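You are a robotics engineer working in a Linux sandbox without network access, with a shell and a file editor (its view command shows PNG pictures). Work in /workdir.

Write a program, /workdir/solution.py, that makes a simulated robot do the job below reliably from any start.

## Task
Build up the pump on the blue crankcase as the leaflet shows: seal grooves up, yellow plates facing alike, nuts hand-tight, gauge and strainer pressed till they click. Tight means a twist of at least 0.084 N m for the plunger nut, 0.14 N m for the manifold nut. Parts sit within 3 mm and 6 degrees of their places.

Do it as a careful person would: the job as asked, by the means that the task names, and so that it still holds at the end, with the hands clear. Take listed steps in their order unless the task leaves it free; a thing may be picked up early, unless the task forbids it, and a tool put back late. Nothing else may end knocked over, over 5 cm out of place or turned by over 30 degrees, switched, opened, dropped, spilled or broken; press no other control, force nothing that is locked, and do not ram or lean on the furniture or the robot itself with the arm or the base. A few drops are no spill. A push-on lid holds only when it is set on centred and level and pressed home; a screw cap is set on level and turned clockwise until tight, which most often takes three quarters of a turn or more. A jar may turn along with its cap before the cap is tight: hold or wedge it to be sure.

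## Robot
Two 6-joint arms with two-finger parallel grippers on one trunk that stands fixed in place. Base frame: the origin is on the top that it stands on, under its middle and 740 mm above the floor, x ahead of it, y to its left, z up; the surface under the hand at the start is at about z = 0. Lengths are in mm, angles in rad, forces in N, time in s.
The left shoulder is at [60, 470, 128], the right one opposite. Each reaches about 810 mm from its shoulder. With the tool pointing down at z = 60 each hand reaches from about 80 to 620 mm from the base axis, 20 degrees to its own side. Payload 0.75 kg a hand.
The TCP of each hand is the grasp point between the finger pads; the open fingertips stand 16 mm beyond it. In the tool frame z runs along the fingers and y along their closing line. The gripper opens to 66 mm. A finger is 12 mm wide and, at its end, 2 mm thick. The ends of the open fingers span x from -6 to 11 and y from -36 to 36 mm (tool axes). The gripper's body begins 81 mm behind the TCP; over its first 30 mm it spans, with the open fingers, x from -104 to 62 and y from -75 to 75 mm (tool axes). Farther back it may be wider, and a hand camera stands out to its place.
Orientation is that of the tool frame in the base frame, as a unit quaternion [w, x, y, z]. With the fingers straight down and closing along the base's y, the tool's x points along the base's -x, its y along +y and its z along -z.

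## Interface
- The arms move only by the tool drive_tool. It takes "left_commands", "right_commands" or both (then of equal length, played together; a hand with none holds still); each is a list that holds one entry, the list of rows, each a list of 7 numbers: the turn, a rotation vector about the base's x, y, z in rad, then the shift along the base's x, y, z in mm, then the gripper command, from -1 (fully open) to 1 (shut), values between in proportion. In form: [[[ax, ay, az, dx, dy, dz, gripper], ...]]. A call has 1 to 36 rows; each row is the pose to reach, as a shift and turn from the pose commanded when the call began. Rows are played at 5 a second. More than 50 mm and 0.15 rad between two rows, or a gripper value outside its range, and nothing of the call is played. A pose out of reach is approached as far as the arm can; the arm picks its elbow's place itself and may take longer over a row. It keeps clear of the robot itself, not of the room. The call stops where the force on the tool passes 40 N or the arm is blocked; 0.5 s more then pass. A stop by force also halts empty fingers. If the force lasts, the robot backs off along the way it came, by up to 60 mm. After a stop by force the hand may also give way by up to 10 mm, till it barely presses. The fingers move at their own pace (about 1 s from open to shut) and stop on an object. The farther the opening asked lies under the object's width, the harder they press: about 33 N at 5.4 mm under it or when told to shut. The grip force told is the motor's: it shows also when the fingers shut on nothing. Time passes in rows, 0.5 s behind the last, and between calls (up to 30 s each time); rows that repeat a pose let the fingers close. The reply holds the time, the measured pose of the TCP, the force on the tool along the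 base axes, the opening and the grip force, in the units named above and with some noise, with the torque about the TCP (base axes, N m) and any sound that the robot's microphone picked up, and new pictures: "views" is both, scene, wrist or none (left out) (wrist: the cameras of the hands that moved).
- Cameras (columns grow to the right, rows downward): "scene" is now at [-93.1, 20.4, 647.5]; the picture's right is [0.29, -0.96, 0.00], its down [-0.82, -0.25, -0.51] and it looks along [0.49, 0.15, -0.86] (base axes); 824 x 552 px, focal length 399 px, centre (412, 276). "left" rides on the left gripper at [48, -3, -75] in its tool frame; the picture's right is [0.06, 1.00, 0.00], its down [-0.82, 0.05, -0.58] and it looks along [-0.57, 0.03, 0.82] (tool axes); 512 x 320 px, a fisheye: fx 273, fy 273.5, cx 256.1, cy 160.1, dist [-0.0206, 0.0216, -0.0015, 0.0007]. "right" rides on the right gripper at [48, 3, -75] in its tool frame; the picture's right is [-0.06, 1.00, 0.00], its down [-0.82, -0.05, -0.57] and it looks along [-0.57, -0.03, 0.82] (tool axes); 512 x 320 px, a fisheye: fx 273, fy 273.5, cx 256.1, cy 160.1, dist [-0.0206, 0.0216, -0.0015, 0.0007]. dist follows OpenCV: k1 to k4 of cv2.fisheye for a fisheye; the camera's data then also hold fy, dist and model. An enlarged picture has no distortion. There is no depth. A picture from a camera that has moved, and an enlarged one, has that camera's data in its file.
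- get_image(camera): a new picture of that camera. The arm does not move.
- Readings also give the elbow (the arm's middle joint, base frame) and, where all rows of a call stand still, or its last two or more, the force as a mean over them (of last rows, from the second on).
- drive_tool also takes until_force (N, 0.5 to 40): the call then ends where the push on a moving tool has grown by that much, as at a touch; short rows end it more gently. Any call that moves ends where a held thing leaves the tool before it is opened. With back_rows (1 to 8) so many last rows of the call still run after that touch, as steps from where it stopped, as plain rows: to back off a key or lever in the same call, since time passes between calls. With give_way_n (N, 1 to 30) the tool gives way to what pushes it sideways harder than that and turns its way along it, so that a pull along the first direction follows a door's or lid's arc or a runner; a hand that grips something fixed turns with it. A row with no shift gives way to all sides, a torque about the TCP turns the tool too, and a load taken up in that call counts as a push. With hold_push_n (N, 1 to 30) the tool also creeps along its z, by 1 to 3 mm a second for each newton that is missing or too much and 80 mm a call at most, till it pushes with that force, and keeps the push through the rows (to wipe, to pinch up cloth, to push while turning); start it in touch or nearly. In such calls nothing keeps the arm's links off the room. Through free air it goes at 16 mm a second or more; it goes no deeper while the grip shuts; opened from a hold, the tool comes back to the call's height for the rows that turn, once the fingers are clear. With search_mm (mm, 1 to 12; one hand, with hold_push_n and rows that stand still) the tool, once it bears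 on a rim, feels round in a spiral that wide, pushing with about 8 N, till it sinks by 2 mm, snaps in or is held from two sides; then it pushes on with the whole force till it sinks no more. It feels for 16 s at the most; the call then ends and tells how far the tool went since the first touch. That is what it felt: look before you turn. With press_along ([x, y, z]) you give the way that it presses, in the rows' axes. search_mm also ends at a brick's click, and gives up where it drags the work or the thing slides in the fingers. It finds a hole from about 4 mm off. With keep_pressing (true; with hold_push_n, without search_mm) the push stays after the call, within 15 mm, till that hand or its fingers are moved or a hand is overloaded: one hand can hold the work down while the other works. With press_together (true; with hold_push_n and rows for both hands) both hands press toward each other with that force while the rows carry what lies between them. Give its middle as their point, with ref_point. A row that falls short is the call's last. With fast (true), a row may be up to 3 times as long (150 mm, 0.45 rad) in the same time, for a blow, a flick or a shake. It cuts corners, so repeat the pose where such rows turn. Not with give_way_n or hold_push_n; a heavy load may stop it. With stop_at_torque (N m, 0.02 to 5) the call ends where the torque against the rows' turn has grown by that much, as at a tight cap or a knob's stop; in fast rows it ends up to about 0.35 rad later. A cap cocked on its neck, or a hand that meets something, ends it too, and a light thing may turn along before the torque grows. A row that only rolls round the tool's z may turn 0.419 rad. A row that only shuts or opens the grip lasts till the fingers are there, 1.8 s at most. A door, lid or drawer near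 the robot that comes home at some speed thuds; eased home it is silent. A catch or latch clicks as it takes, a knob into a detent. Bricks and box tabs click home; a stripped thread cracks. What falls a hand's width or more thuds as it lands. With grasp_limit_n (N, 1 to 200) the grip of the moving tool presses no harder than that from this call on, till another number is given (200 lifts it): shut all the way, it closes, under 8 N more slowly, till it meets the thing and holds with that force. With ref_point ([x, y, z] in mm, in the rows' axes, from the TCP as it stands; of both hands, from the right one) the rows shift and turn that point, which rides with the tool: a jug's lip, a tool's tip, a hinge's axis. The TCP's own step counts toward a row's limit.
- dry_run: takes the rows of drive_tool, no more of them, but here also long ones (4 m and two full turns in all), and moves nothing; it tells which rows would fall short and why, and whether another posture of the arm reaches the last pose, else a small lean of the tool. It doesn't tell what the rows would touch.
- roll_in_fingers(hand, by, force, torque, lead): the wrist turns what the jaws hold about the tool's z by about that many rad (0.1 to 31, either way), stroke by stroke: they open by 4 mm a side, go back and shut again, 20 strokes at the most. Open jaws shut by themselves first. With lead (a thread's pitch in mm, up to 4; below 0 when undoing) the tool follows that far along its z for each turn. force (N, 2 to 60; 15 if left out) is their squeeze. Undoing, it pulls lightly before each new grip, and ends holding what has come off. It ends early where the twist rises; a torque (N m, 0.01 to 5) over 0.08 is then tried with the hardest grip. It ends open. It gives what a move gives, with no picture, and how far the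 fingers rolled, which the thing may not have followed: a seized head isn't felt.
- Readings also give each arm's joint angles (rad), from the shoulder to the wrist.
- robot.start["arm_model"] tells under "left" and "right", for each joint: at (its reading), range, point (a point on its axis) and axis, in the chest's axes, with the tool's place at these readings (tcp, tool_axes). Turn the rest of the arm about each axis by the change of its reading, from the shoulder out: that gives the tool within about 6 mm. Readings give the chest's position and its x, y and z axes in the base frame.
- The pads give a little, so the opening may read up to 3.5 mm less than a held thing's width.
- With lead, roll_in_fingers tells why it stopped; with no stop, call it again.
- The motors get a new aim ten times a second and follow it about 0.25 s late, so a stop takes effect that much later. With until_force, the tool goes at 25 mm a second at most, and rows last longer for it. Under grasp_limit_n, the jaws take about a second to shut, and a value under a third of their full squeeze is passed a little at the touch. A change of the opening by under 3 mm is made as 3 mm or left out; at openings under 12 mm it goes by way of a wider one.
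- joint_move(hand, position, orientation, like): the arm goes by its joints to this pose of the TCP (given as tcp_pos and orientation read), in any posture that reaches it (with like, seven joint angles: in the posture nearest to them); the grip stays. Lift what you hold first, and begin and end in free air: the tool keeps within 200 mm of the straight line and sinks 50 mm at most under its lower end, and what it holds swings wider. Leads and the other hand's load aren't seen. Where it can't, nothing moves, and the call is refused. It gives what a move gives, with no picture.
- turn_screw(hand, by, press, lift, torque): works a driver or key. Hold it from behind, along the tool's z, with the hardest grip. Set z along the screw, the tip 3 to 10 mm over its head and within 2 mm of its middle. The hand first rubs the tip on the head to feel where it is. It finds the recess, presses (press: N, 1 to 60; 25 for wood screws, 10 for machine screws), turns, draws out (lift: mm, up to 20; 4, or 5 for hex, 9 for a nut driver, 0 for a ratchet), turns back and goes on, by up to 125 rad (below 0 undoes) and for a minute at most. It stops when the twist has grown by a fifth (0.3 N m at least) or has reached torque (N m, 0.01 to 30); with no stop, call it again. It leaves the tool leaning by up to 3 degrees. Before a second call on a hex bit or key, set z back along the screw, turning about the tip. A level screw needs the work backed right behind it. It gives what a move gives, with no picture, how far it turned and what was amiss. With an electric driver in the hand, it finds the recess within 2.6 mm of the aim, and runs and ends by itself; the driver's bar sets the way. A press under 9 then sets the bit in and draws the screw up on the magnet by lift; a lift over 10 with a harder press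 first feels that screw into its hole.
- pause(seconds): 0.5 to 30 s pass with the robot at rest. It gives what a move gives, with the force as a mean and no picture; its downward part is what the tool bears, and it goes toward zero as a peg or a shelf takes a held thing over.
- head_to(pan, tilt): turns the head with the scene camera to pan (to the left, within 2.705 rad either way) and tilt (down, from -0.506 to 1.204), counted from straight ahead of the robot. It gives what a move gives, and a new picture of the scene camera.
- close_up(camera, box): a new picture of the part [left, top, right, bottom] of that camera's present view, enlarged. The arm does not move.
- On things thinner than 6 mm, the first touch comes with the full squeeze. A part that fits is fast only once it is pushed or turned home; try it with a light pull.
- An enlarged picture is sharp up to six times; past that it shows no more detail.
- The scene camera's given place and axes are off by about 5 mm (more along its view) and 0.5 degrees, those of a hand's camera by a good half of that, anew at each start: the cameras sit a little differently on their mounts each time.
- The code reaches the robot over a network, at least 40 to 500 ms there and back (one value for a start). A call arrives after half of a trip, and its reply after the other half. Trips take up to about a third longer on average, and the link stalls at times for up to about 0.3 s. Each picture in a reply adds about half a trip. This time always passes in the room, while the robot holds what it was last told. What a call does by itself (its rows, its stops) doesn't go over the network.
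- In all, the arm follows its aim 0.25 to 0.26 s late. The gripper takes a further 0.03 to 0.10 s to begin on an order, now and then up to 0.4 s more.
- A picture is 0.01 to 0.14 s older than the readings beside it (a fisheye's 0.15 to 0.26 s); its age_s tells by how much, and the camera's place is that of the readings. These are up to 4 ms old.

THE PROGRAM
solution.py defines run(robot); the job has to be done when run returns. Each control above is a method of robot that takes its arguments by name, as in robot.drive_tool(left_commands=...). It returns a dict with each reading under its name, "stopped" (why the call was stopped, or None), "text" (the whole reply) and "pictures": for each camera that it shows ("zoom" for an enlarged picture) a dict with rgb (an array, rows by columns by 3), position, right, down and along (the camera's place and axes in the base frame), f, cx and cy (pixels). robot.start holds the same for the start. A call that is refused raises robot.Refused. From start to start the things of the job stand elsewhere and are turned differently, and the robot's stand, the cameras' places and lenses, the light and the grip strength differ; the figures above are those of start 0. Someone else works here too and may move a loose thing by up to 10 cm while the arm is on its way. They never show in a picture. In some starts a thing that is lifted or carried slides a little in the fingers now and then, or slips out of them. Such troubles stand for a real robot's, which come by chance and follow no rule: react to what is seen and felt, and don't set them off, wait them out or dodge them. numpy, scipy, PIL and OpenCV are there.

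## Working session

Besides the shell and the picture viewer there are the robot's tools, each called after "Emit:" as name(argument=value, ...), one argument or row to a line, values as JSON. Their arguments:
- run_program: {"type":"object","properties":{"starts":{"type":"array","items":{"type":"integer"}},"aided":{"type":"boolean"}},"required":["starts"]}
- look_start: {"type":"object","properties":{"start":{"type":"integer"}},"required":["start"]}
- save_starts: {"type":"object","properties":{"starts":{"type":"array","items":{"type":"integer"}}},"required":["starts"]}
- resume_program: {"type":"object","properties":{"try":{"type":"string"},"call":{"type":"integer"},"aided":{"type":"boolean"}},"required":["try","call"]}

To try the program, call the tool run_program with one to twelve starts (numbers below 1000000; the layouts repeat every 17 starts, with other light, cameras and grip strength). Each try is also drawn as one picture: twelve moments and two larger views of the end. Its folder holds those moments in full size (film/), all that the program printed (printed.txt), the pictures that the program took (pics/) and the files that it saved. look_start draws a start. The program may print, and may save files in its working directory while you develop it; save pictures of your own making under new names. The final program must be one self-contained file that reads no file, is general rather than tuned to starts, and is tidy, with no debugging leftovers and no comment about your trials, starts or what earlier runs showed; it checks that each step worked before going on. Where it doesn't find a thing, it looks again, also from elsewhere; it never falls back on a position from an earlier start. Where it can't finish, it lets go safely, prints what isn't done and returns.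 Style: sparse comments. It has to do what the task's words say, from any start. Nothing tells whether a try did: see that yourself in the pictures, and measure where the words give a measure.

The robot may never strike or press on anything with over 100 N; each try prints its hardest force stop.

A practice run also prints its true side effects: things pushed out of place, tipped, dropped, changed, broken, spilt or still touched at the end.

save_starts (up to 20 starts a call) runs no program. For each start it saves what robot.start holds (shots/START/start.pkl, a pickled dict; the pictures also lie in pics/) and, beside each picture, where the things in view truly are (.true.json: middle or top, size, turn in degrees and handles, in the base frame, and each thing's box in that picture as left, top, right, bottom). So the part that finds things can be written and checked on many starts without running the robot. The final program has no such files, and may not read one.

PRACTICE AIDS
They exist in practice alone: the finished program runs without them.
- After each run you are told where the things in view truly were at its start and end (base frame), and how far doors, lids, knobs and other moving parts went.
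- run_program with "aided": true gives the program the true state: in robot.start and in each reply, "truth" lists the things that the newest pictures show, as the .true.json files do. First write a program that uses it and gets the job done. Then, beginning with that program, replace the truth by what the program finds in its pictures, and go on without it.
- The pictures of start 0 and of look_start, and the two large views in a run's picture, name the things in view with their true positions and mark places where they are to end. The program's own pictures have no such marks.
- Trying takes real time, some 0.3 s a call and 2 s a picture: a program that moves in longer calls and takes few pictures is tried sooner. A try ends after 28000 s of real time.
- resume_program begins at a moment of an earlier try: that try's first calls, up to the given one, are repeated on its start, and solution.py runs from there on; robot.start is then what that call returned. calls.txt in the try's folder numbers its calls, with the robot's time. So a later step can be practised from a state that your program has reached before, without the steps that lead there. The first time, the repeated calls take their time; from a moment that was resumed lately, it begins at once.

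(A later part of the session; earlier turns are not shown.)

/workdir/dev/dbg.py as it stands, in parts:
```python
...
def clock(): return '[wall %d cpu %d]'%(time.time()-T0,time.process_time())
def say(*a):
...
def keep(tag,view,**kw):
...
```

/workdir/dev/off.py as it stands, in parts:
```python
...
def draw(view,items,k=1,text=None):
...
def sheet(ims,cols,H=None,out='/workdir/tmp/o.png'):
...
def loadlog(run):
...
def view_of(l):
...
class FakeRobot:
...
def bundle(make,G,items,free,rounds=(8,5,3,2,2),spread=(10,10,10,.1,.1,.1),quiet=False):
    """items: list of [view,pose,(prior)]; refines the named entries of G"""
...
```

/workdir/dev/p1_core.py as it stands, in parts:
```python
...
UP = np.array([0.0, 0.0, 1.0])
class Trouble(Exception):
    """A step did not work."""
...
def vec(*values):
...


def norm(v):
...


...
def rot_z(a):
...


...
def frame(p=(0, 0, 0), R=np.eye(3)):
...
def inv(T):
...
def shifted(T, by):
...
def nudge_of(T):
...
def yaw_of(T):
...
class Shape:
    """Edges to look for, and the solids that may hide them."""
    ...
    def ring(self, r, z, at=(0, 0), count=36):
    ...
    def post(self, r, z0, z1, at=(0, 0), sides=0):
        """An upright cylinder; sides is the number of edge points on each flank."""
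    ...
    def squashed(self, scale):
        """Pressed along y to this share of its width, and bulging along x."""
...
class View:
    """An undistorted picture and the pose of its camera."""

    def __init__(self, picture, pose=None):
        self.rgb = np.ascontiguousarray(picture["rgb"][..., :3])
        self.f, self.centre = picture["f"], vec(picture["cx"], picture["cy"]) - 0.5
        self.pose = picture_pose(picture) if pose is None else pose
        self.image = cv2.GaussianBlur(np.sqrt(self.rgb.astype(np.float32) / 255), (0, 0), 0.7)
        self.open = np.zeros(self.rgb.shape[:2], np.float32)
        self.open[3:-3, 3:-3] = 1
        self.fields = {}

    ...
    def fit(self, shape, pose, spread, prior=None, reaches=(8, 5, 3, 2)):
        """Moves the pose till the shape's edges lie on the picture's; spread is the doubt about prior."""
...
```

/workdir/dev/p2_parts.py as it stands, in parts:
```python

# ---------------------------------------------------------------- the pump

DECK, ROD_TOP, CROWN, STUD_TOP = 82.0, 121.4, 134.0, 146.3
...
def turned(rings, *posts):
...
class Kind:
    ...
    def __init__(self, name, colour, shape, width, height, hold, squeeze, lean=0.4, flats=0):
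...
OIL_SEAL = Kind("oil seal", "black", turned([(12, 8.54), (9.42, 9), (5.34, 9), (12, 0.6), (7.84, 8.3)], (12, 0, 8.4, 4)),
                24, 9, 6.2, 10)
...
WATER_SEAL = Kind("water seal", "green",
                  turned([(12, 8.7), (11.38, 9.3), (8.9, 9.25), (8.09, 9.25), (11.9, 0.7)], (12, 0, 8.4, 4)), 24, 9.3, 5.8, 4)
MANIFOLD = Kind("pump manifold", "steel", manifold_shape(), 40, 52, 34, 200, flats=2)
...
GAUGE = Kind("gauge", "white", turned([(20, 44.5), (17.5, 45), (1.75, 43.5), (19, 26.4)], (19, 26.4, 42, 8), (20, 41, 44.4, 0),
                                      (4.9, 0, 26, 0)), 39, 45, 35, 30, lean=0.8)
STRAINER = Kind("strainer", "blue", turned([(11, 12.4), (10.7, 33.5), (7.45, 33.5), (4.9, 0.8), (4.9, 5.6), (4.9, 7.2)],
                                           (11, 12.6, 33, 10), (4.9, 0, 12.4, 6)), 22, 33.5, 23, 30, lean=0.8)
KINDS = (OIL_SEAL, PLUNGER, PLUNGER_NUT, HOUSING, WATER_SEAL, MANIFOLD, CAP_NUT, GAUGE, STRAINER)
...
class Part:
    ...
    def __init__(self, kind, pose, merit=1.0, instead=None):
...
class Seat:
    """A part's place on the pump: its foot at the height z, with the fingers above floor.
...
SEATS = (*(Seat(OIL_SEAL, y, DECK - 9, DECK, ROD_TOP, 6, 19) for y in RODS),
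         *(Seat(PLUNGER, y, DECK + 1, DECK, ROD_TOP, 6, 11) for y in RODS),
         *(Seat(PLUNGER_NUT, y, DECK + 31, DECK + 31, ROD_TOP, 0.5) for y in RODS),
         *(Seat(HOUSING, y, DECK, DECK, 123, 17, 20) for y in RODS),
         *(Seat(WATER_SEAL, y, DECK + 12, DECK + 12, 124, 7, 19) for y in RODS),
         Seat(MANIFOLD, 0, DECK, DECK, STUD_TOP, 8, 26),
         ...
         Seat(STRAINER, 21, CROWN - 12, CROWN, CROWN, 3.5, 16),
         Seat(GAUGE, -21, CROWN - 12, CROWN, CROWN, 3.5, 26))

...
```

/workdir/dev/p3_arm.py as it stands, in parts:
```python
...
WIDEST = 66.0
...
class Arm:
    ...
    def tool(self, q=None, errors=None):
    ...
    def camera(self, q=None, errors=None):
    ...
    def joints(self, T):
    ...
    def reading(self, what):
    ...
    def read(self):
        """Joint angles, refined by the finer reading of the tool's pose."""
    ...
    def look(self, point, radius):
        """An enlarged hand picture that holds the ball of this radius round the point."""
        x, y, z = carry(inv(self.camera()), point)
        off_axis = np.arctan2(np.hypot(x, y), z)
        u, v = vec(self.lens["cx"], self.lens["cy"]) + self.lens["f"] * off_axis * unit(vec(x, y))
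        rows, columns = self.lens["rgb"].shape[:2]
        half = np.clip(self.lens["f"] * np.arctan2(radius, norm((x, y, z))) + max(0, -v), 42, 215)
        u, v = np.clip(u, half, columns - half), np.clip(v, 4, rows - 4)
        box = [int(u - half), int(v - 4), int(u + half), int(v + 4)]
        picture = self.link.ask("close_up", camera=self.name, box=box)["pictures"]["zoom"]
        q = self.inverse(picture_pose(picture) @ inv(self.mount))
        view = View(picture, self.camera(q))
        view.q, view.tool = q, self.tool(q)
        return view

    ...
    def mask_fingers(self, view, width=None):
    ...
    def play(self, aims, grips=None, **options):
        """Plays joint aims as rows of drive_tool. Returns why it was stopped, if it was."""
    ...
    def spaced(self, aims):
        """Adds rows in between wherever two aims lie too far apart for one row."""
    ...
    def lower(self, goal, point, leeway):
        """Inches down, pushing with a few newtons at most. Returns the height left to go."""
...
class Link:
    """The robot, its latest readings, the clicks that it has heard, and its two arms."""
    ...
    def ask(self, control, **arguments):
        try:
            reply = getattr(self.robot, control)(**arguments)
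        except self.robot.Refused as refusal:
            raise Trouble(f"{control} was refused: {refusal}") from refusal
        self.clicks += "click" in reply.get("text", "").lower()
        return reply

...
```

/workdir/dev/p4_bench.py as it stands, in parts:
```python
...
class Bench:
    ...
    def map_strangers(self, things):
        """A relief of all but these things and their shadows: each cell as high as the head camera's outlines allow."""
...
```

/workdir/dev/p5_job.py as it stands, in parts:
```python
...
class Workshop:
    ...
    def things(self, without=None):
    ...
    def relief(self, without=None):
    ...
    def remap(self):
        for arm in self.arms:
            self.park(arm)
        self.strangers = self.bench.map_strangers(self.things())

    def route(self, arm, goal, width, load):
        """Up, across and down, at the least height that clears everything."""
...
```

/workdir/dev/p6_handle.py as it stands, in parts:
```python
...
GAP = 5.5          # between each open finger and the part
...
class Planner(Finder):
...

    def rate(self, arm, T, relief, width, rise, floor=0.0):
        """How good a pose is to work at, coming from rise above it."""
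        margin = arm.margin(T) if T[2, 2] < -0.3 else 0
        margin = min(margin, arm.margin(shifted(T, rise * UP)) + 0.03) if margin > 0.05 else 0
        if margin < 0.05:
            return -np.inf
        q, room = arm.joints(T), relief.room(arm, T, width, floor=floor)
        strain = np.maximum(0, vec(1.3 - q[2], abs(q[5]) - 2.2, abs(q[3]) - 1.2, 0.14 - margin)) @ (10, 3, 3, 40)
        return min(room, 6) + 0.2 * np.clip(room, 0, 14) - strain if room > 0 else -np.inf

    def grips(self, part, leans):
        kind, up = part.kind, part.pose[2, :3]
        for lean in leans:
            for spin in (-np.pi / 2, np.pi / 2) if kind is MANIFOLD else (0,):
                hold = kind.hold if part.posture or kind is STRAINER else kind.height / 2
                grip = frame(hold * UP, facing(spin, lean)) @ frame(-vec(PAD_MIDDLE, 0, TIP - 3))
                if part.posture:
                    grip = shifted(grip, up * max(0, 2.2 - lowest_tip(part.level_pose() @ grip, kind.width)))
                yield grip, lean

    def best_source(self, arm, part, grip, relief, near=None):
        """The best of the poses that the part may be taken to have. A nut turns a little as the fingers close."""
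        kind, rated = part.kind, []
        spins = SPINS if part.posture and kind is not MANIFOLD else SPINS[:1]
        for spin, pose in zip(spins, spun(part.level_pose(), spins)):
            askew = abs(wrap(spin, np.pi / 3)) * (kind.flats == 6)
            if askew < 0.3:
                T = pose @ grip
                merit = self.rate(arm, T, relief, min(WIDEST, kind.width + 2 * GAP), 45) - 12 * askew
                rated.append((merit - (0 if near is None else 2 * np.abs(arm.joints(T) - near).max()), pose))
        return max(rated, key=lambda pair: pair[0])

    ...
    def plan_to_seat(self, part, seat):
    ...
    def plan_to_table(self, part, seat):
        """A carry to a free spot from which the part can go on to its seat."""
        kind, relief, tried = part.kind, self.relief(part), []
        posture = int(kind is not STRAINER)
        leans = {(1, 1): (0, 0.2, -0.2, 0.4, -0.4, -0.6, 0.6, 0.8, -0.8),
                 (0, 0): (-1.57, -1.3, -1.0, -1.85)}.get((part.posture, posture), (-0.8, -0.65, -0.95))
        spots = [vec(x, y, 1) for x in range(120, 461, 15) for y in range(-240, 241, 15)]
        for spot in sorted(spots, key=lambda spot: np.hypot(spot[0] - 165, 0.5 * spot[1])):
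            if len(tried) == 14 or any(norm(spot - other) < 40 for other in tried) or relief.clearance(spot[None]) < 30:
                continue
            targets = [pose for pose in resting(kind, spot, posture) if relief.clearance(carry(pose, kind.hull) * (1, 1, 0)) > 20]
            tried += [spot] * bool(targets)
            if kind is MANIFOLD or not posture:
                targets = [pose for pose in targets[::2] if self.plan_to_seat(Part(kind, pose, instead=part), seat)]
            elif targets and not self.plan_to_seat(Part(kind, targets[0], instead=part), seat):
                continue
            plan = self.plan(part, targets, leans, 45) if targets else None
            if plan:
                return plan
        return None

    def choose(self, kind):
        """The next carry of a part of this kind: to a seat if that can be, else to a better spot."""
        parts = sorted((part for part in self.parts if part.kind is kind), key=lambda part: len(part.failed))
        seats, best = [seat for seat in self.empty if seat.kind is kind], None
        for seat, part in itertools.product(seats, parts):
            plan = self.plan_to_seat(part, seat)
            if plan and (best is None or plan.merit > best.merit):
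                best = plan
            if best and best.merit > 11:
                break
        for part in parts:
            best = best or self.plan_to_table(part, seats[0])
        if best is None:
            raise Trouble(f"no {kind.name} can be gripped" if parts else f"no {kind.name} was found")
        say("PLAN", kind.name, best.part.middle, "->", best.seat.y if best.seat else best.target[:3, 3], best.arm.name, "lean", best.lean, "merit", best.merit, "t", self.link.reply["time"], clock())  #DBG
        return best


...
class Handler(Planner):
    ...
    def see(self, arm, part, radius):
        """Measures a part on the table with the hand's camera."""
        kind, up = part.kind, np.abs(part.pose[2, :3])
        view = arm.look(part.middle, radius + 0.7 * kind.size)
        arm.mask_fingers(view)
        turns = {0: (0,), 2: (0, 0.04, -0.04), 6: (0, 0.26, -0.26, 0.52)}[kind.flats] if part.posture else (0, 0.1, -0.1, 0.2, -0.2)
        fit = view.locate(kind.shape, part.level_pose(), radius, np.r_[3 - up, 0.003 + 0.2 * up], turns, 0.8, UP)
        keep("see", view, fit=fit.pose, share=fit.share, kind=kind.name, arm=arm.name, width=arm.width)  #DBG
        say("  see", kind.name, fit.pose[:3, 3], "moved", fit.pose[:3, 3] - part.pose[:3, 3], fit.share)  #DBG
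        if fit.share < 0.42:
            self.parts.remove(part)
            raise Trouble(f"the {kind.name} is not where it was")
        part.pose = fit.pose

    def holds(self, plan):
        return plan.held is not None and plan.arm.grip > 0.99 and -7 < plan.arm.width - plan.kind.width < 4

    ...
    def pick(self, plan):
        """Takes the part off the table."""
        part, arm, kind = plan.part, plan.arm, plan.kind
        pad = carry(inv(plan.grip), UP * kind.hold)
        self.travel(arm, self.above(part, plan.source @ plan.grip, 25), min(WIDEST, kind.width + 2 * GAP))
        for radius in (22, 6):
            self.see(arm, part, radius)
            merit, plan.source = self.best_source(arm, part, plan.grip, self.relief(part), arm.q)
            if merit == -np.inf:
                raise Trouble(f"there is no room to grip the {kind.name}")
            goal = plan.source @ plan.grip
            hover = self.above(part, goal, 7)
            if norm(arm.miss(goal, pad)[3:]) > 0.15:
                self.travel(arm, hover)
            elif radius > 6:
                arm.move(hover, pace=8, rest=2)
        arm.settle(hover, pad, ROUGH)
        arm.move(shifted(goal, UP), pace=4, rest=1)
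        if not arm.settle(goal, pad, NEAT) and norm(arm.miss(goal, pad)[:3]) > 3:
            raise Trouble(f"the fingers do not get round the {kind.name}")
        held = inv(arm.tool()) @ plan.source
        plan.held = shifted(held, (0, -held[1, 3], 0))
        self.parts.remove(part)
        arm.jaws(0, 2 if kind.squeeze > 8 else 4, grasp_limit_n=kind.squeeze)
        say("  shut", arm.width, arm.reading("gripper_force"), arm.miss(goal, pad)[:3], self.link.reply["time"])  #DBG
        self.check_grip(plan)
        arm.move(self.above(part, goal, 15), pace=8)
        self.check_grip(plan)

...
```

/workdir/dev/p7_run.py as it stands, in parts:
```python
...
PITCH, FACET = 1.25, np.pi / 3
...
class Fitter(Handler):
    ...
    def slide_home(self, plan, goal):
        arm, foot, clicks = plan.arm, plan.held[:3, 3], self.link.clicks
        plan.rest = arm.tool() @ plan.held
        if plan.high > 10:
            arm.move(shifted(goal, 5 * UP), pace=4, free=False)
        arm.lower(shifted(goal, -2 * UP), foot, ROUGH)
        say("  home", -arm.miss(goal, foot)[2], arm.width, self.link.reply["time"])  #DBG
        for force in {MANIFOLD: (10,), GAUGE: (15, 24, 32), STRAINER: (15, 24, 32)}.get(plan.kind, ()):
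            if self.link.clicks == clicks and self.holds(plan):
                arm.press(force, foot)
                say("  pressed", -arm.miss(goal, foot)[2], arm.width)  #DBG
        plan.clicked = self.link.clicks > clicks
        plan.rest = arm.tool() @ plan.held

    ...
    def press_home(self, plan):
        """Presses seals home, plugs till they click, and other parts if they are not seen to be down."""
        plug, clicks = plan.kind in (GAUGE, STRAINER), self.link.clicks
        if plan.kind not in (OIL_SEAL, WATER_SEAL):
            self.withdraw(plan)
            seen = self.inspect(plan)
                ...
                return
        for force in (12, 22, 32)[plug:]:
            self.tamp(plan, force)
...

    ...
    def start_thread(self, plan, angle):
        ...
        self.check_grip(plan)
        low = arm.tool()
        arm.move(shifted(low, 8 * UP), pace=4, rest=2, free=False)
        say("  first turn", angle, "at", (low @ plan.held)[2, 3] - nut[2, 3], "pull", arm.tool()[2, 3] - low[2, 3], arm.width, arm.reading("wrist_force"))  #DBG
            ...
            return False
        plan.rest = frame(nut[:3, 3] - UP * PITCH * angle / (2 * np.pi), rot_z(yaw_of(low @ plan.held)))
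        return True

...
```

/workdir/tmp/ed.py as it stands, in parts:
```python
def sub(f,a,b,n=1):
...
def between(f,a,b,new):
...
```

```bash
cd /workdir; cat > tmp/a.py <<'EOF'
exec(open('/workdir/dev/off.py').read())
for s in (0,1,2,3,5,6,7):
    L=loadlog(f'031_start{s}')
    print(s,[(l['kind'][-6:],l['arm'][0],round(float(l['q'][2]),2)) for l in L if l['tag'] in('held','seated')])
EOF
python tmp/a.py; grep -n -B3 -A14 "home 20.98" runs/031_start7/say.txt | cut -c1-150 | head -10;  grep -n -B32 "home 20.98" runs/031_start7/say.txt | cut -c1-150; python tmp/v.py 3 500 031_start5:tag=note/skip=9 031_start7:tag=see/kind=nut/skip=4/n=2 031_start7:tag=see/kind=nut/skip=9/n=2
```

```text
0 [('nifold', 'r', 1.24), ('nifold', 'l', 1.62), ('nifold', 'l', 1.63), ('ld nut', 'l', 1.17), ('ld nut', 'l', 1.34), ('ld nut', 'l', 1.35), ('ld nut', 'l', 1.27), ('ld nut', 'r', 1.55), ('ld nut', 'l', 1.83), ('ld nut', 'l', 1.87), ('ld nut', 'l', 1.75), ('ld nut', 'l', 1.9), ('ld nut', 'l', 1.91), ('ld nut', 'l', 1.82), ('rainer', 'r', 1.08), ('rainer', 'r', 1.26), ('rainer', 'r', 1.33), ('gauge', 'l', 1.47), ('gauge', 'l', 1.54), ('gauge', 'l', 1.51)]
1 [('nifold', 'r', 1.2), ('nifold', 'r', 1.25), ('rainer', 'l', 1.27), ('rainer', 'l', 1.36), ('rainer', 'l', 1.32), ('gauge', 'l', 1.02), ('gauge', 'l', 1.07), ('gauge', 'l', 1.06)]
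2 [('lunger', 'l', 1.1), ('lunger', 'l', 1.23), ('er nut', 'r', 1.19), ('er nut', 'r', 1.05), ('er nut', 'r', 1.24), ('er nut', 'r', 1.25), ('er nut', 'r', 1.25), ('er nut', 'r', 1.24), ('er nut', 'r', 1.16), ('ousing', 'r', 1.13), ('ousing', 'r', 1.22), ('r seal', 'l', 1.2), ('r seal', 'l', 1.33)]
3 [('l seal', 'l', 1.17), ('l seal', 'l', 1.31), ('lunger', 'l', 1.3), ('lunger', 'l', 1.43), ('er nut', 'l', 1.22), ('er nut', 'l', 1.33), ('er nut', 'l', 1.34), ('er nut', 'l', 1.27), ('ousing', 'l', 1.27), ('ousing', 'l', 1.32), ('r seal', 'r', 1.17), ('r seal', 'r', 1.3)]
5 [('nifold', 'l', 1.58), ('nifold', 'l', 1.98)]
6 [('l seal', 'r', 0.96), ('l seal', 'r', 1.05), ('lunger', 'l', 1.35), ('lunger', 'l', 1.43), ('ousing', 'r', 1.0), ('ousing', 'r', 1.09), ('r seal', 'r', 1.0), ('r seal', 'r', 1.07), ('er nut', 'l', 0.83), ('er nut', 'l', 0.92), ('er nut', 'l', 0.92), ('er nut', 'l', 0.93), ('er nut', 'l', 0.84)]
7 [('nifold', 'r', 0.86), ('nifold', 'r', 1.06), ('ld nut', 'r', 0.28), ('ld nut', 'r', 0.69), ('ld nut', 'r', 0.59), ('ld nut', 'r', 0.28), ('ld nut', 'r', 0.57), ('ld nut', 'r', 0.25)]
42-    lower [ -1.32  -0.75 -19.98] [-1.9, -4.1, -15.9]
43-    lower [ -1.23  -0.61 -23.01] [-1.7, -8.0, -12.9]
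44-    lower [ -1.23  -0.63 -22.98] [-2.0, -6.1, -12.5]
45:  home 20.984 37.8 236.3
46-    press 10 [12.1, 27.3, 2.8] [266.99  99.56 140.4 ] 0
47-  pressed 9.048 37.8
48-      #32 seated
49-  seated [ 0.19 -0.13  1.01] 0.927 209.476
50-DONE pump manifold 0 high 1.012 t 244.8 [wall 133 cpu 19]
51-PLAN manifold nut [ 191.59 -234.65    9.6 ] -> -76.0 right lean 0 merit 11.28 t 244.8 [wall 135 cpu 20]
13-      #20 pump
14-      #21 pump
15-      #22 pump
16-      #23 pump
17-      #24 pump
18-calibrated right 8 [3.26 0.8  0.78] 137.5
19-SURVEY [267.02 104.73   0.  ] 0.005 [('pump manifold', 284.0, -154.0, np.float64(1.0)), ('water seal', 439.0, -44.0, np.float64(0.98)), ('seal hous
20-cwd /workdir/runs/031_start7 mode [15, 17, 16]
21-PLAN pump manifold [ 284.3  -154.15   25.94] -> 0 right lean 0.4 merit 10.383 t 158.1 [wall 83 cpu 16]
22-      #26 see
23-  see pump manifold [ 283.34 -126.84    2.54] moved [-0.97 27.3   2.6 ] 0.089
24-TROUBLE the pump manifold is not where it was 168.4 [wall 88 cpu 16]
25-SEARCH [ 283.17 -154.43    0.  ] [('pump manifold', 350.0, -195.0, 1, np.float64(0.98))] lacking 0 179.2
26-PLAN pump manifold [ 350.11 -195.18   26.03] -> 0 right lean 0.4 merit 10.383 t 179.2 [wall 94 cpu 17]
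27-      #28 see
28-  see pump manifold [ 351.81 -196.      1.4 ] moved [ 1.68 -0.82  1.37] 0.964
29-      #29 see
30-  see pump manifold [ 351.87 -196.27    1.16] moved [ 0.06 -0.27 -0.23] 0.99
31-    settled 1 [ 0.02 -0.07  1.07 -4.44  0.85  4.44]
32-    settled 3 [ 0.46  0.05 -0.75  3.61 12.31  9.69]
33-  shut 37.8 25.9 [ 0.93  0.8  -0.53] 203.8
34-      #30 held
35-  held [15.55  0.26 45.96] change [-0.24  1.39 -0.38  0.69 -0.27 -0.18] 0.982 37.8
36-      #31 pump
37-  pump [-0.44 -0.27 -0.11  0.03 -0.06  0.06] 0.956 138.549
38-    settled 6 [-0.56  0.39 -1.01  6.61  9.14  0.51]
39-    lower [-0.61 -0.01 -4.05] [12.4, 28.2, 0.3]
40-    lower [-0.18 -0.09  0.64] [11.0, 28.4, -0.1]
41-  peck (0, 0, 0) -0.64 37.8 228.5
42-    lower [ -1.32  -0.75 -19.98] [-1.9, -4.1, -15.9]
43-    lower [ -1.23  -0.61 -23.01] [-1.7, -8.0, -12.9]
44-    lower [ -1.23  -0.63 -22.98] [-2.0, -6.1, -12.5]
45:  home 20.984 37.8 236.3
```

View /workdir/tmp/o.png

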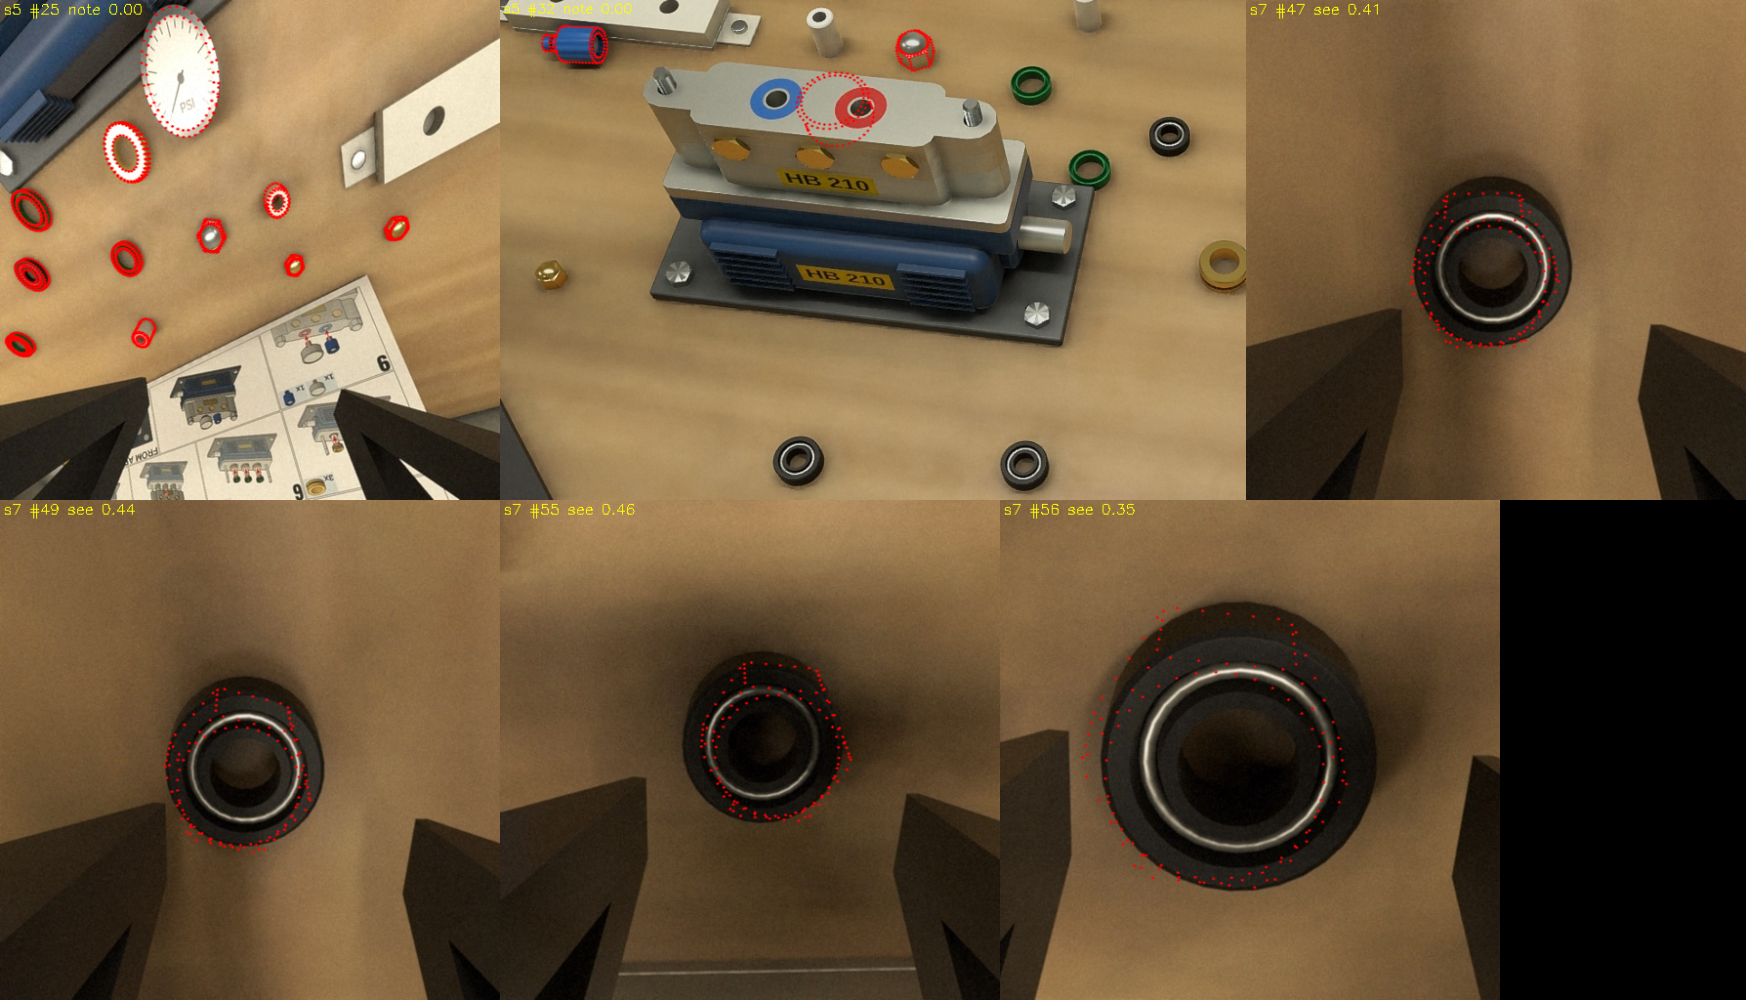

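```bash
cd /workdir
cat > tmp/a.py <<'EOF'
exec(open('/workdir/dev/off.py').read())
K={k.name:k for k in KINDS}
def shr(l,scale):
    v=view_of(l); s=min(1,scale*norm(l['fit'][:3,3]-v.eye)/v.f); n=int(512*s); s=n/512
    w=View(dict(rgb=cv2.resize(v.rgb,(n,n),interpolation=cv2.INTER_AREA),f=v.f*s,cx=(v.centre[0]+.5)*s,cy=(v.centre[1]+.5)*s),v.pose); w.tool=v.tool
    arm.mask_fingers(w,l['width']); return w
arm=Link(FakeRobot(0)).arms[0]
import collections
R=collections.defaultdict(list)
for s in (0,1,2,3,5,6,7):
    for i,l in enumerate(loadlog(f'031_start{s}')):
        if l['tag'] in('see','held','seated'):
            k=K[l['kind']]; sh=k.shape
            if l['tag']=='held' and k in(OIL_SEAL,WATER_SEAL): sh=sh.squashed(min(1,(l['width']+.4)/k.width))
            false=(s==7 and i>=47) or l['share']<.12
            r=[shr(l,sc).fit(sh,l['fit'],(1,1,1,.02,.02,.02),reaches=(3,2,2)).share for sc in (99,8,6,4.5,3.5)]
            R[(k.name,l['tag'],false)].append(r)
for k in sorted(R):
    a=np.array(R[k]); print(k,len(a),'max' if k[2] else 'min',a.max(0) if k[2] else a.min(0),'mean',a.mean(0))
EOF
python tmp/a.py
```

```text
('ceramic plunger', 'held', False) 3 min [0.63 0.62 0.66 0.71 0.76] mean [0.72 0.72 0.76 0.79 0.82]
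('ceramic plunger', 'seated', False) 3 min [0.39 0.39 0.38 0.43 0.46] mean [0.57 0.57 0.57 0.6  0.62]
('ceramic plunger', 'see', False) 6 min [0.62 0.6  0.65 0.66 0.74] mean [0.72 0.71 0.73 0.74 0.77]
('gauge', 'held', False) 2 min [0.86 0.86 0.86 0.88 0.88] mean [0.88 0.88 0.87 0.9  0.89]
('gauge', 'seated', False) 4 min [0.24 0.24 0.24 0.22 0.27] mean [0.75 0.75 0.75 0.73 0.75]
('gauge', 'see', False) 4 min [0.75 0.75 0.75 0.75 0.77] mean [0.84 0.84 0.84 0.84 0.85]
('manifold nut', 'held', False) 7 min [0.49 0.51 0.57 0.65 0.65] mean [0.56 0.6  0.66 0.71 0.75]
('manifold nut', 'seated', False) 8 min [0.65 0.65 0.66 0.67 0.75] mean [0.69 0.69 0.7  0.77 0.8 ]
('manifold nut', 'seated', True) 2 max [0.11 0.11 0.11 0.12 0.14] mean [0.11 0.11 0.1  0.11 0.12]
('manifold nut', 'see', False) 16 min [0.42 0.45 0.52 0.58 0.61] mean [0.52 0.56 0.59 0.66 0.7 ]
('manifold nut', 'see', True) 16 max [0.53 0.53 0.46 0.48 0.52] mean [0.41 0.42 0.41 0.44 0.48]
('oil seal', 'held', False) 2 min [0.53 0.58 0.66 0.66 0.68] mean [0.58 0.58 0.68 0.7  0.76]
('oil seal', 'seated', False) 2 min [0.52 0.52 0.56 0.58 0.58] mean [0.56 0.56 0.59 0.58 0.58]
('oil seal', 'see', False) 4 min [0.78 0.74 0.74 0.72 0.72] mean [0.83 0.81 0.81 0.81 0.83]
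('plunger nut', 'held', False) 3 min [0.57 0.69 0.8  0.87 0.89] mean [0.62 0.75 0.83 0.9  0.93]
('plunger nut', 'seated', False) 13 min [0.59 0.59 0.7  0.77 0.77] mean [0.72 0.7  0.75 0.8  0.83]
('plunger nut', 'see', False) 6 min [0.58 0.61 0.6  0.7  0.78] mean [0.62 0.66 0.69 0.76 0.82]
('pump manifold', 'held', False) 5 min [0.94 0.94 0.94 0.94 0.94] mean [0.96 0.96 0.96 0.96 0.96]
('pump manifold', 'seated', False) 4 min [0.87 0.87 0.87 0.87 0.87] mean [0.92 0.92 0.92 0.92 0.92]
('pump manifold', 'see', False) 10 min [0.94 0.94 0.94 0.94 0.94] mean [0.97 0.97 0.97 0.97 0.97]
('pump manifold', 'see', True) 1 max [0.1 0.1 0.1 0.1 0.1] mean [0.1 0.1 0.1 0.1 0.1]
('seal housing', 'held', False) 3 min [0.88 0.89 0.89 0.91 0.93] mean [0.89 0.9  0.91 0.93 0.94]
('seal housing', 'seated', False) 3 min [0.75 0.75 0.75 0.76 0.72] mean [0.77 0.77 0.76 0.76 0.74]
('seal housing', 'see', False) 6 min [0.68 0.68 0.68 0.73 0.8 ] mean [0.8  0.8  0.8  0.81 0.85]
('strainer', 'held', False) 2 min [0.47 0.47 0.5  0.6  0.68] mean [0.48 0.48 0.51 0.62 0.76]
('strainer', 'seated', False) 4 min [0.51 0.51 0.53 0.55 0.66] mean [0.54 0.54 0.54 0.62 0.7 ]
('strainer', 'see', False) 22 min [0.36 0.36 0.41 0.41 0.48] mean [0.43 0.43 0.45 0.49 0.56]
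('strainer', 'see', True) 1 max [0.06 0.06 0.06 0.05 0.06] mean [0.06 0.06 0.06 0.05 0.06]
('water seal', 'held', False) 3 min [0.48 0.53 0.57 0.66 0.67] mean [0.6  0.63 0.66 0.73 0.76]
('water seal', 'seated', False) 3 min [0.41 0.41 0.46 0.55 0.58] mean [0.55 0.55 0.58 0.61 0.65]
('water seal', 'see', False) 20 min [0.65 0.71 0.75 0.83 0.84] mean [0.8  0.82 0.83 0.88 0.89]
```

```bash
cd /workdir; cat > tmp/a.py <<'EOF'
exec(open('/workdir/dev/off.py').read())
K={k.name:k for k in KINDS}
arm=Link(FakeRobot(0)).arms[0]
def shr(l,scale):
    v=view_of(l); s=min(1,scale*norm(l['fit'][:3,3]-v.eye)/v.f); n=int(512*s); s=n/512
    w=View(dict(rgb=cv2.resize(v.rgb,(n,n),interpolation=cv2.INTER_AREA),f=v.f*s,cx=(v.centre[0]+.5)*s,cy=(v.centre[1]+.5)*s),v.pose); w.tool=v.tool
    arm.mask_fingers(w,l['width']); return w
items=[]
for s in (0,1):
    L=[l for l in loadlog(f'031_start{s}') if l.get('kind')=='strainer']
    for l in (L if s==0 else L[-9:]): items.append([shr(l,5),l['fit'],l['fit']])
def make(G):
    sh=Shape().ring(G['r0'],G['z0'],count=32).ring(G['r1'],G['z1'],count=32).ring(G['r2'],G['z1'],count=22).ring(G['r3'],G['z3'],count=14).ring(G['r3'],G['z4'],count=14)
    return sh.post(G['r'],G['z0']+.2,G['z1']-.4,sides=10).post(G['r3'],0,G['z0'],sides=6)
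G=dict(r0=11,z0=12.4,r1=10.7,z1=33.5,r2=7.45,r3=4.9,z3=.8,z4=5.6,r=11)
G=bundle(make,G,items,list(G),spread=(1,1,1,.02,.02,.02),rounds=(5,4,3,2,2,2))
print([np.round(nudge_of(inv(it[2])@it[1])*(1,1,1,57,57,57),1) for it in items])
sheet([draw(it[0],[(make(G),it[1],(0,0,255))],3) for it in items],5,370)
EOF
python tmp/a.py
```

```text
share 0.589 {'r0': (10.71, 0.06), 'z0': (11.67, 0.38), 'r1': (10.45, 0.05), 'z1': (33.53, 0.33), 'r2': (7.5, 0.03), 'r3': (4.95, 0.04), 'z3': (0.73, 0.4), 'z4': (5.28, 0.39), 'r': (11.05, 0.04)}
[array([-0.4, -0.1, -0.4, -0.3, -0.3,  0. ]), array([-0.5,  0. , -0.6,  0.1, -0.4,  0. ]), array([ 0. , -0.2,  0.1, -0.3,  0.2, -0. ]), array([-0.5, -0.4,  0.2, -0.8,  0.6,  0. ]), array([-0.1, -0.3, -0.1, -0.8,  0.2,  0. ]), array([-0.1,  0. ,  0.1,  0.3, -0.8,  0. ]), array([-0.2, -0. , -0. ,  0.1, -0.6, -0. ]), array([-0. ,  0. ,  0.1,  0.3, -0.8,  0. ]), array([-0.1,  0. , -0. ,  0.1, -0.7, -0. ]), array([ 0.1,  0.5,  0.3,  1.1,  0.1, -0. ]), array([-0.2, -0. , -0. , -0. , -0.6, -0. ]), array([ 0.1, -0.1,  0.3, -0.3,  0.6, -0. ]), array([-0.3, -0.2, -0.3, -0.8,  1.2, -0. ]), array([ 0.4,  0.2,  0.3,  0.2, -0.6,  0. ])]
```

View /workdir/tmp/o.png

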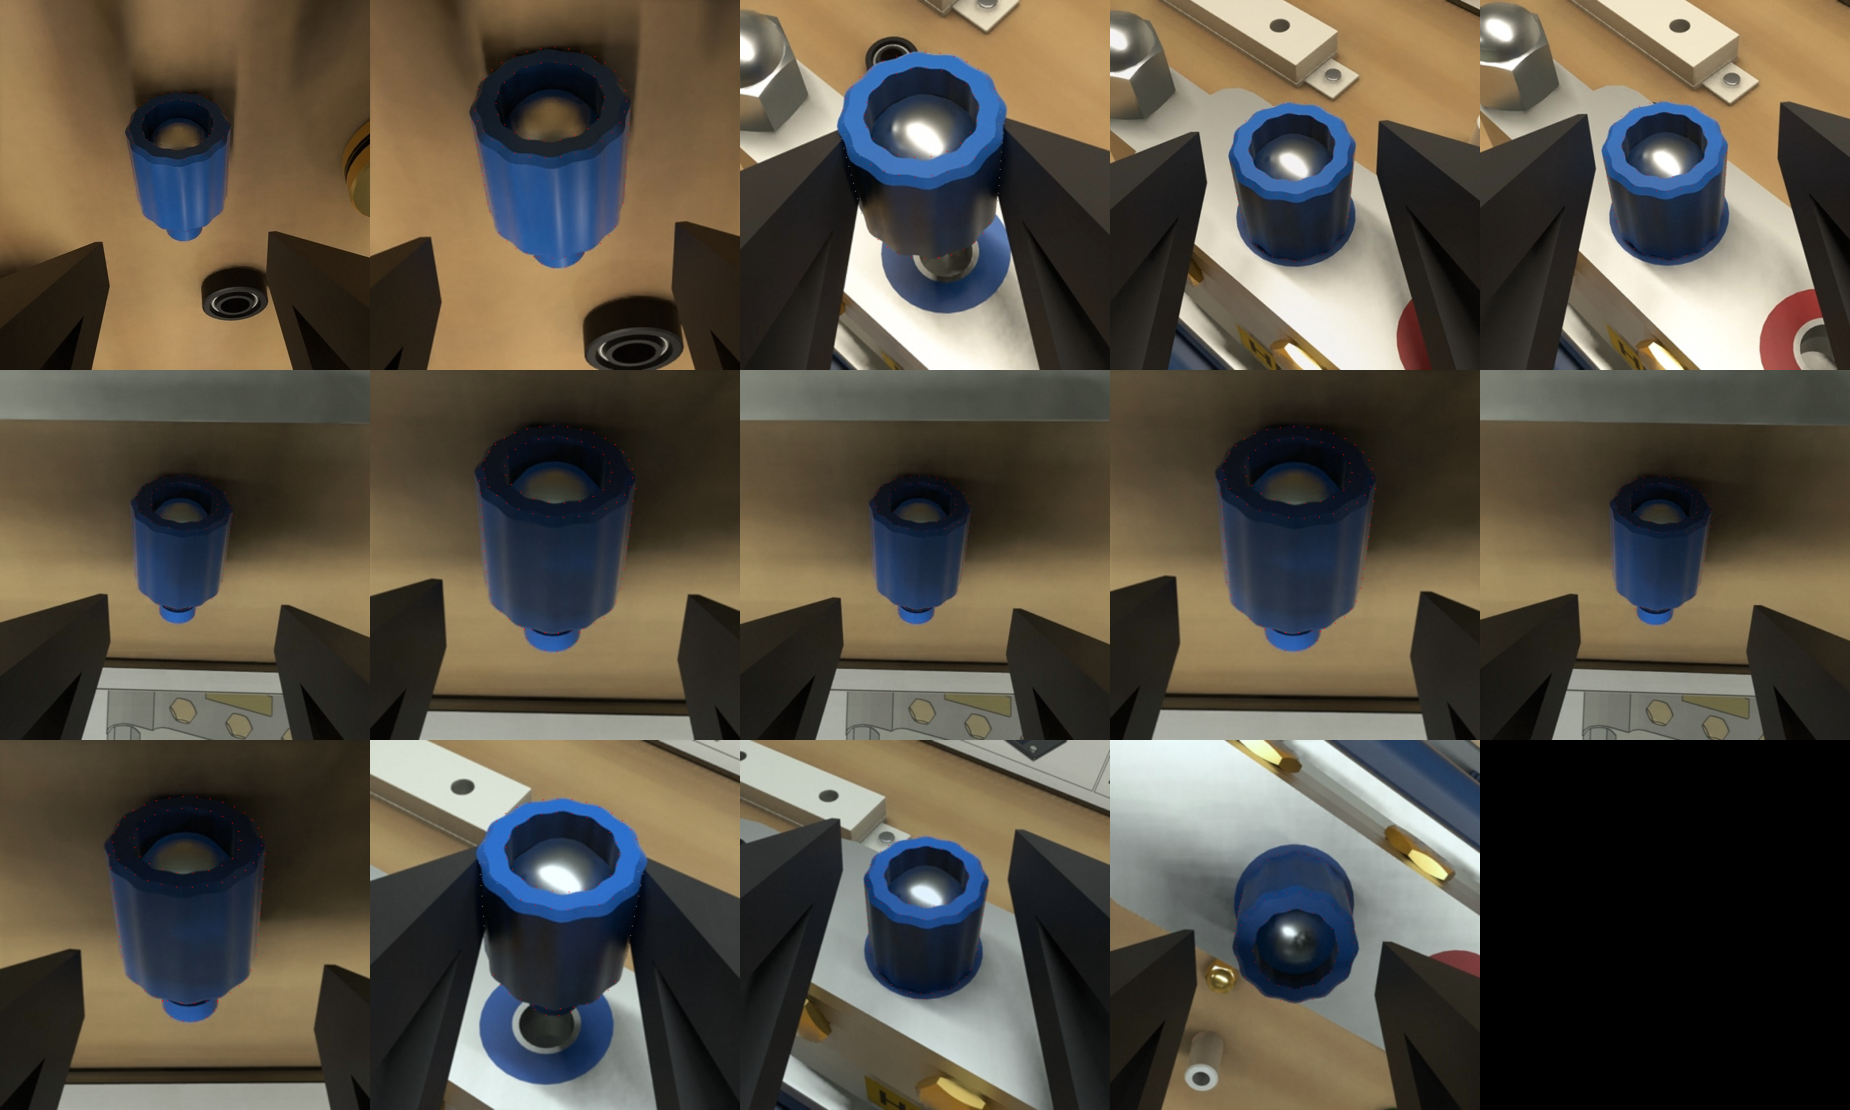

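```bash
cd /workdir; python - <<'EOF'
exec(open('tmp/ed.py').read())
# scale
sub('1','''    def __init__(self, picture, pose=None):
        self.rgb = np.ascontiguousarray(picture["rgb"][..., :3])
        self.f, self.centre = picture["f"], vec(picture["cx"], picture["cy"]) - 0.5
''','''    def __init__(self, picture, pose=None, scale=1.0):
        self.rgb = cv2.resize(np.ascontiguousarray(picture["rgb"][..., :3]), None, fx=scale, fy=scale, interpolation=cv2.INTER_AREA)
        self.f, self.centre = scale * picture["f"], scale * vec(picture["cx"], picture["cy"]) - 0.5
''')
sub('3','''"""An enlarged hand picture that holds the ball of this radius round the point."""''','''"""An enlarged hand picture that holds the ball of this radius round the point, at up to 5 pixels to the mm."""''')
sub('3','view = View(picture, self.camera(q))','view = View(picture, self.camera(q), min(1, 5 * norm((x, y, z)) / picture["f"]))')
sub('3','''self.clicks += "click" in reply.get("text", "").lower()''','''self.clicks += any(sound in reply.get("text", "") for sound in ("click", "snap"))''')
sub('2','turned([(11, 12.4), (10.7, 33.5), (7.45, 33.5), (4.9, 0.8), (4.9, 5.6), (4.9, 7.2)],','turned([(10.7, 12), (10.5, 33.5), (7.5, 33.5), (4.9, 0.8), (4.9, 5.4)],')
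sub('2','24, 9.3, 5.8, 4)','24, 9.3, 5.8, 2)')
sub('2','Seat(GAUGE, -21, CROWN - 12,','Seat(GAUGE, -21, CROWN - 13,')
sub('6','if fit.share < 0.42:','if fit.share < 0.33:')
sub('6','-7 < plan.arm.width - plan.kind.width < 4','-0.45 < plan.arm.width / plan.kind.width - 1 < 0.25')
# planner
between('6','    def rate(self','    def grips(','''    boldness = 0.0   # how much of the clearance may be missing

    def rate(self, arm, T, relief, width, rise, floor=0.0):
        """How good a pose is to work at, coming from rise above it. A stretched arm works badly."""
        above = shifted(T, rise * UP)
        margin = arm.margin(T) if T[2, 2] < -0.3 else 0
        margin = min(margin, arm.margin(above) + 0.03) if margin > 0.05 else 0
        if margin < 0.05 or arm.joints(above)[2] < 0.76 - 0.02 * self.boldness:
            return -np.inf
        q, room = arm.joints(T), relief.room(arm, T, width, floor=floor)
        strain = np.maximum(0, vec(1.3 - q[2], abs(q[5]) - 2.2, abs(q[3]) - 1.2, 0.14 - margin)) @ (10, 3, 3, 40)
        return min(room, 6) + 0.2 * np.clip(room, 0, 14) - strain if room > -self.boldness else -np.inf

    def opening(self, kind):
        return min(WIDEST, kind.width + 2 * GAP - min(4, self.boldness))

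''')
sub('6','min(WIDEST, kind.width + 2 * GAP), 45) - 12','self.opening(kind), 45) - 12')
sub('6','25), min(WIDEST, kind.width + 2 * GAP))','25), self.opening(kind))')
sub('6','''        spots = [vec(x, y, 1) for x''','''        if all(self.best_source(arm, part, grip, relief)[0] == -np.inf for grip, _ in self.grips(part, leans) for arm in self.arms):
            return None
        spots = [vec(x, y, 1) for x''')
between('6','    def choose(','# ------','''    def next_carry(self, parts, seats):
        """To a seat if that can be, else to a better spot."""
        best = None
        for seat, part in itertools.product(seats, parts):
            plan = self.plan_to_seat(part, seat)
            if plan and (best is None or plan.merit > best.merit):
                best = plan
            if best and best.merit > 11:
                break
        for part in parts:
            best = best or self.plan_to_table(part, seats[0])
        return best

    def choose(self, kind):
        parts = sorted((part for part in self.parts if part.kind is kind), key=lambda part: len(part.failed))
        for self.boldness in (0, 3, 7, 12):
            best = self.next_carry(parts, [seat for seat in self.empty if seat.kind is kind])
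            if best:
                say("PLAN", kind.name, best.part.middle, "->", best.seat.y if best.seat else best.target[:3, 3], best.arm.name, "lean", best.lean, "merit", best.merit, "bold", self.boldness, "t", self.link.reply["time"], clock())  #DBG
                return best
        raise Trouble(f"no {kind.name} can be gripped" if parts else f"no {kind.name} was found")


''')
sub('5','''        self.strangers = self.bench.map_strangers(self.things())
''','''        self.strangers = self.bench.map_strangers(self.things())
        keep("wide", self.bench.wide, pump=self.bench.pump, heights=np.uint8(self.strangers.heights)[::1], parts=[(p.kind.name, p.pose, p.merit) for p in self.parts], errors=[a.errors for a in self.arms], filled=[SEATS.index(s) for s in self.filled])  #DBG
''')
# fitting
sub('7','GAUGE: (15, 24, 32), STRAINER: (15, 24, 32)}','GAUGE: (14, 19), STRAINER: (14, 19)}')
sub('7','for force in (12, 22, 32)[plug:]:','for force in (10, 18, 25)[plug:]:')
between('7','        low = arm.tool()\n','        plan.rest = frame(nut[:3, 3]','''        low, slack = arm.tool(), arm.q.copy()
        arm.play(arm.spaced([slack] + [slack + arm.strain(-force, foot) for force in (1, 2, 3, 4, 4)]))
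        risen = arm.tool()[2, 3] - low[2, 3]
        say("  first turn", angle, "at", (low @ plan.held)[2, 3] - nut[2, 3], "pull", risen, arm.width, arm.reading("wrist_force"))  #DBG
        if risen > 4:
            return False
''')
sub('7','''plan.rest = frame(nut[:3, 3] - UP * PITCH * angle / (2 * np.pi), rot_z(yaw_of(low @ plan.held)))''','''plan.rest = frame(shifted(plan.target, plan.seat.thread * UP)[:3, 3], rot_z(yaw_of(low @ plan.held)))''')
EOF
grep -n "thread\|bite" dev/p2_parts.py; sed -n '/def start_thread/,/def turn_nut/p' dev/p7_run.py; grep -h "first turn" runs/031*/say.txt
```

```text
108:    On the way down the foot meets its rod or hole at the height entry, and is surely on once it is bite lower.
111:    def __init__(self, kind, y, z, floor, entry, bite, span=0.0):
112:        self.kind, self.y, self.z, self.floor, self.entry, self.bite, self.span = kind, y, z, floor, entry, bite, span
    def start_thread(self, plan, angle):
        """Gives the nut its first turn, and tries with a light pull whether the thread has taken."""
        arm, foot = plan.arm, plan.held[:3, 3]
        nut, lead = shifted(plan.target, (plan.seat.way - 1) * UP), arm.strain(3, foot)
        arm.play(arm.spaced([q + lead for q in self.roll_path(arm, nut, inv(plan.held), 0, -angle, 0.12)]))
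        self.check_grip(plan)
        low, slack = arm.tool(), arm.q.copy()
        arm.play(arm.spaced([slack] + [slack + arm.strain(-force, foot) for force in (1, 2, 3, 4, 4)]))
        risen = arm.tool()[2, 3] - low[2, 3]
        say("  first turn", angle, "at", (low @ plan.held)[2, 3] - nut[2, 3], "pull", risen, arm.width, arm.reading("wrist_force"))  #DBG
        if risen > 4:
            return False
        plan.rest = frame(shifted(plan.target, plan.seat.thread * UP)[:3, 3], rot_z(yaw_of(low @ plan.held)))
        return True

    def turn_nut(self, arm, nut, first, last, feel):
  first turn 3.142 at -4.207 pull 2.343 18.5 [-6.4, 12.6, -17.5]
  first turn 3.142 at -3.885 pull 4.918 18.5 [-4.4, 5.8, -17.6]
  first turn 3.142 at -1.635 pull 12.098 0.0 [0.6, -2.1, -1.2]
  first turn 2.04 at 0.024 pull 13.092 0.0 [-0.1, -1.2, -0.7]
  first turn 3.142 at -0.346 pull 3.969 12.5 [-4.8, 9.6, -16.3]
  first turn 2.1 at 0.166 pull 0.447 12.6 [-8.5, 19.5, -14.7]
  first turn 3.142 at -6.652 pull 7.038 18.2 [-7.0, -18.2, -6.4]
  first turn 3.142 at 0.701 pull 0.329 18.2 [-3.8, -7.1, 0.5]
```

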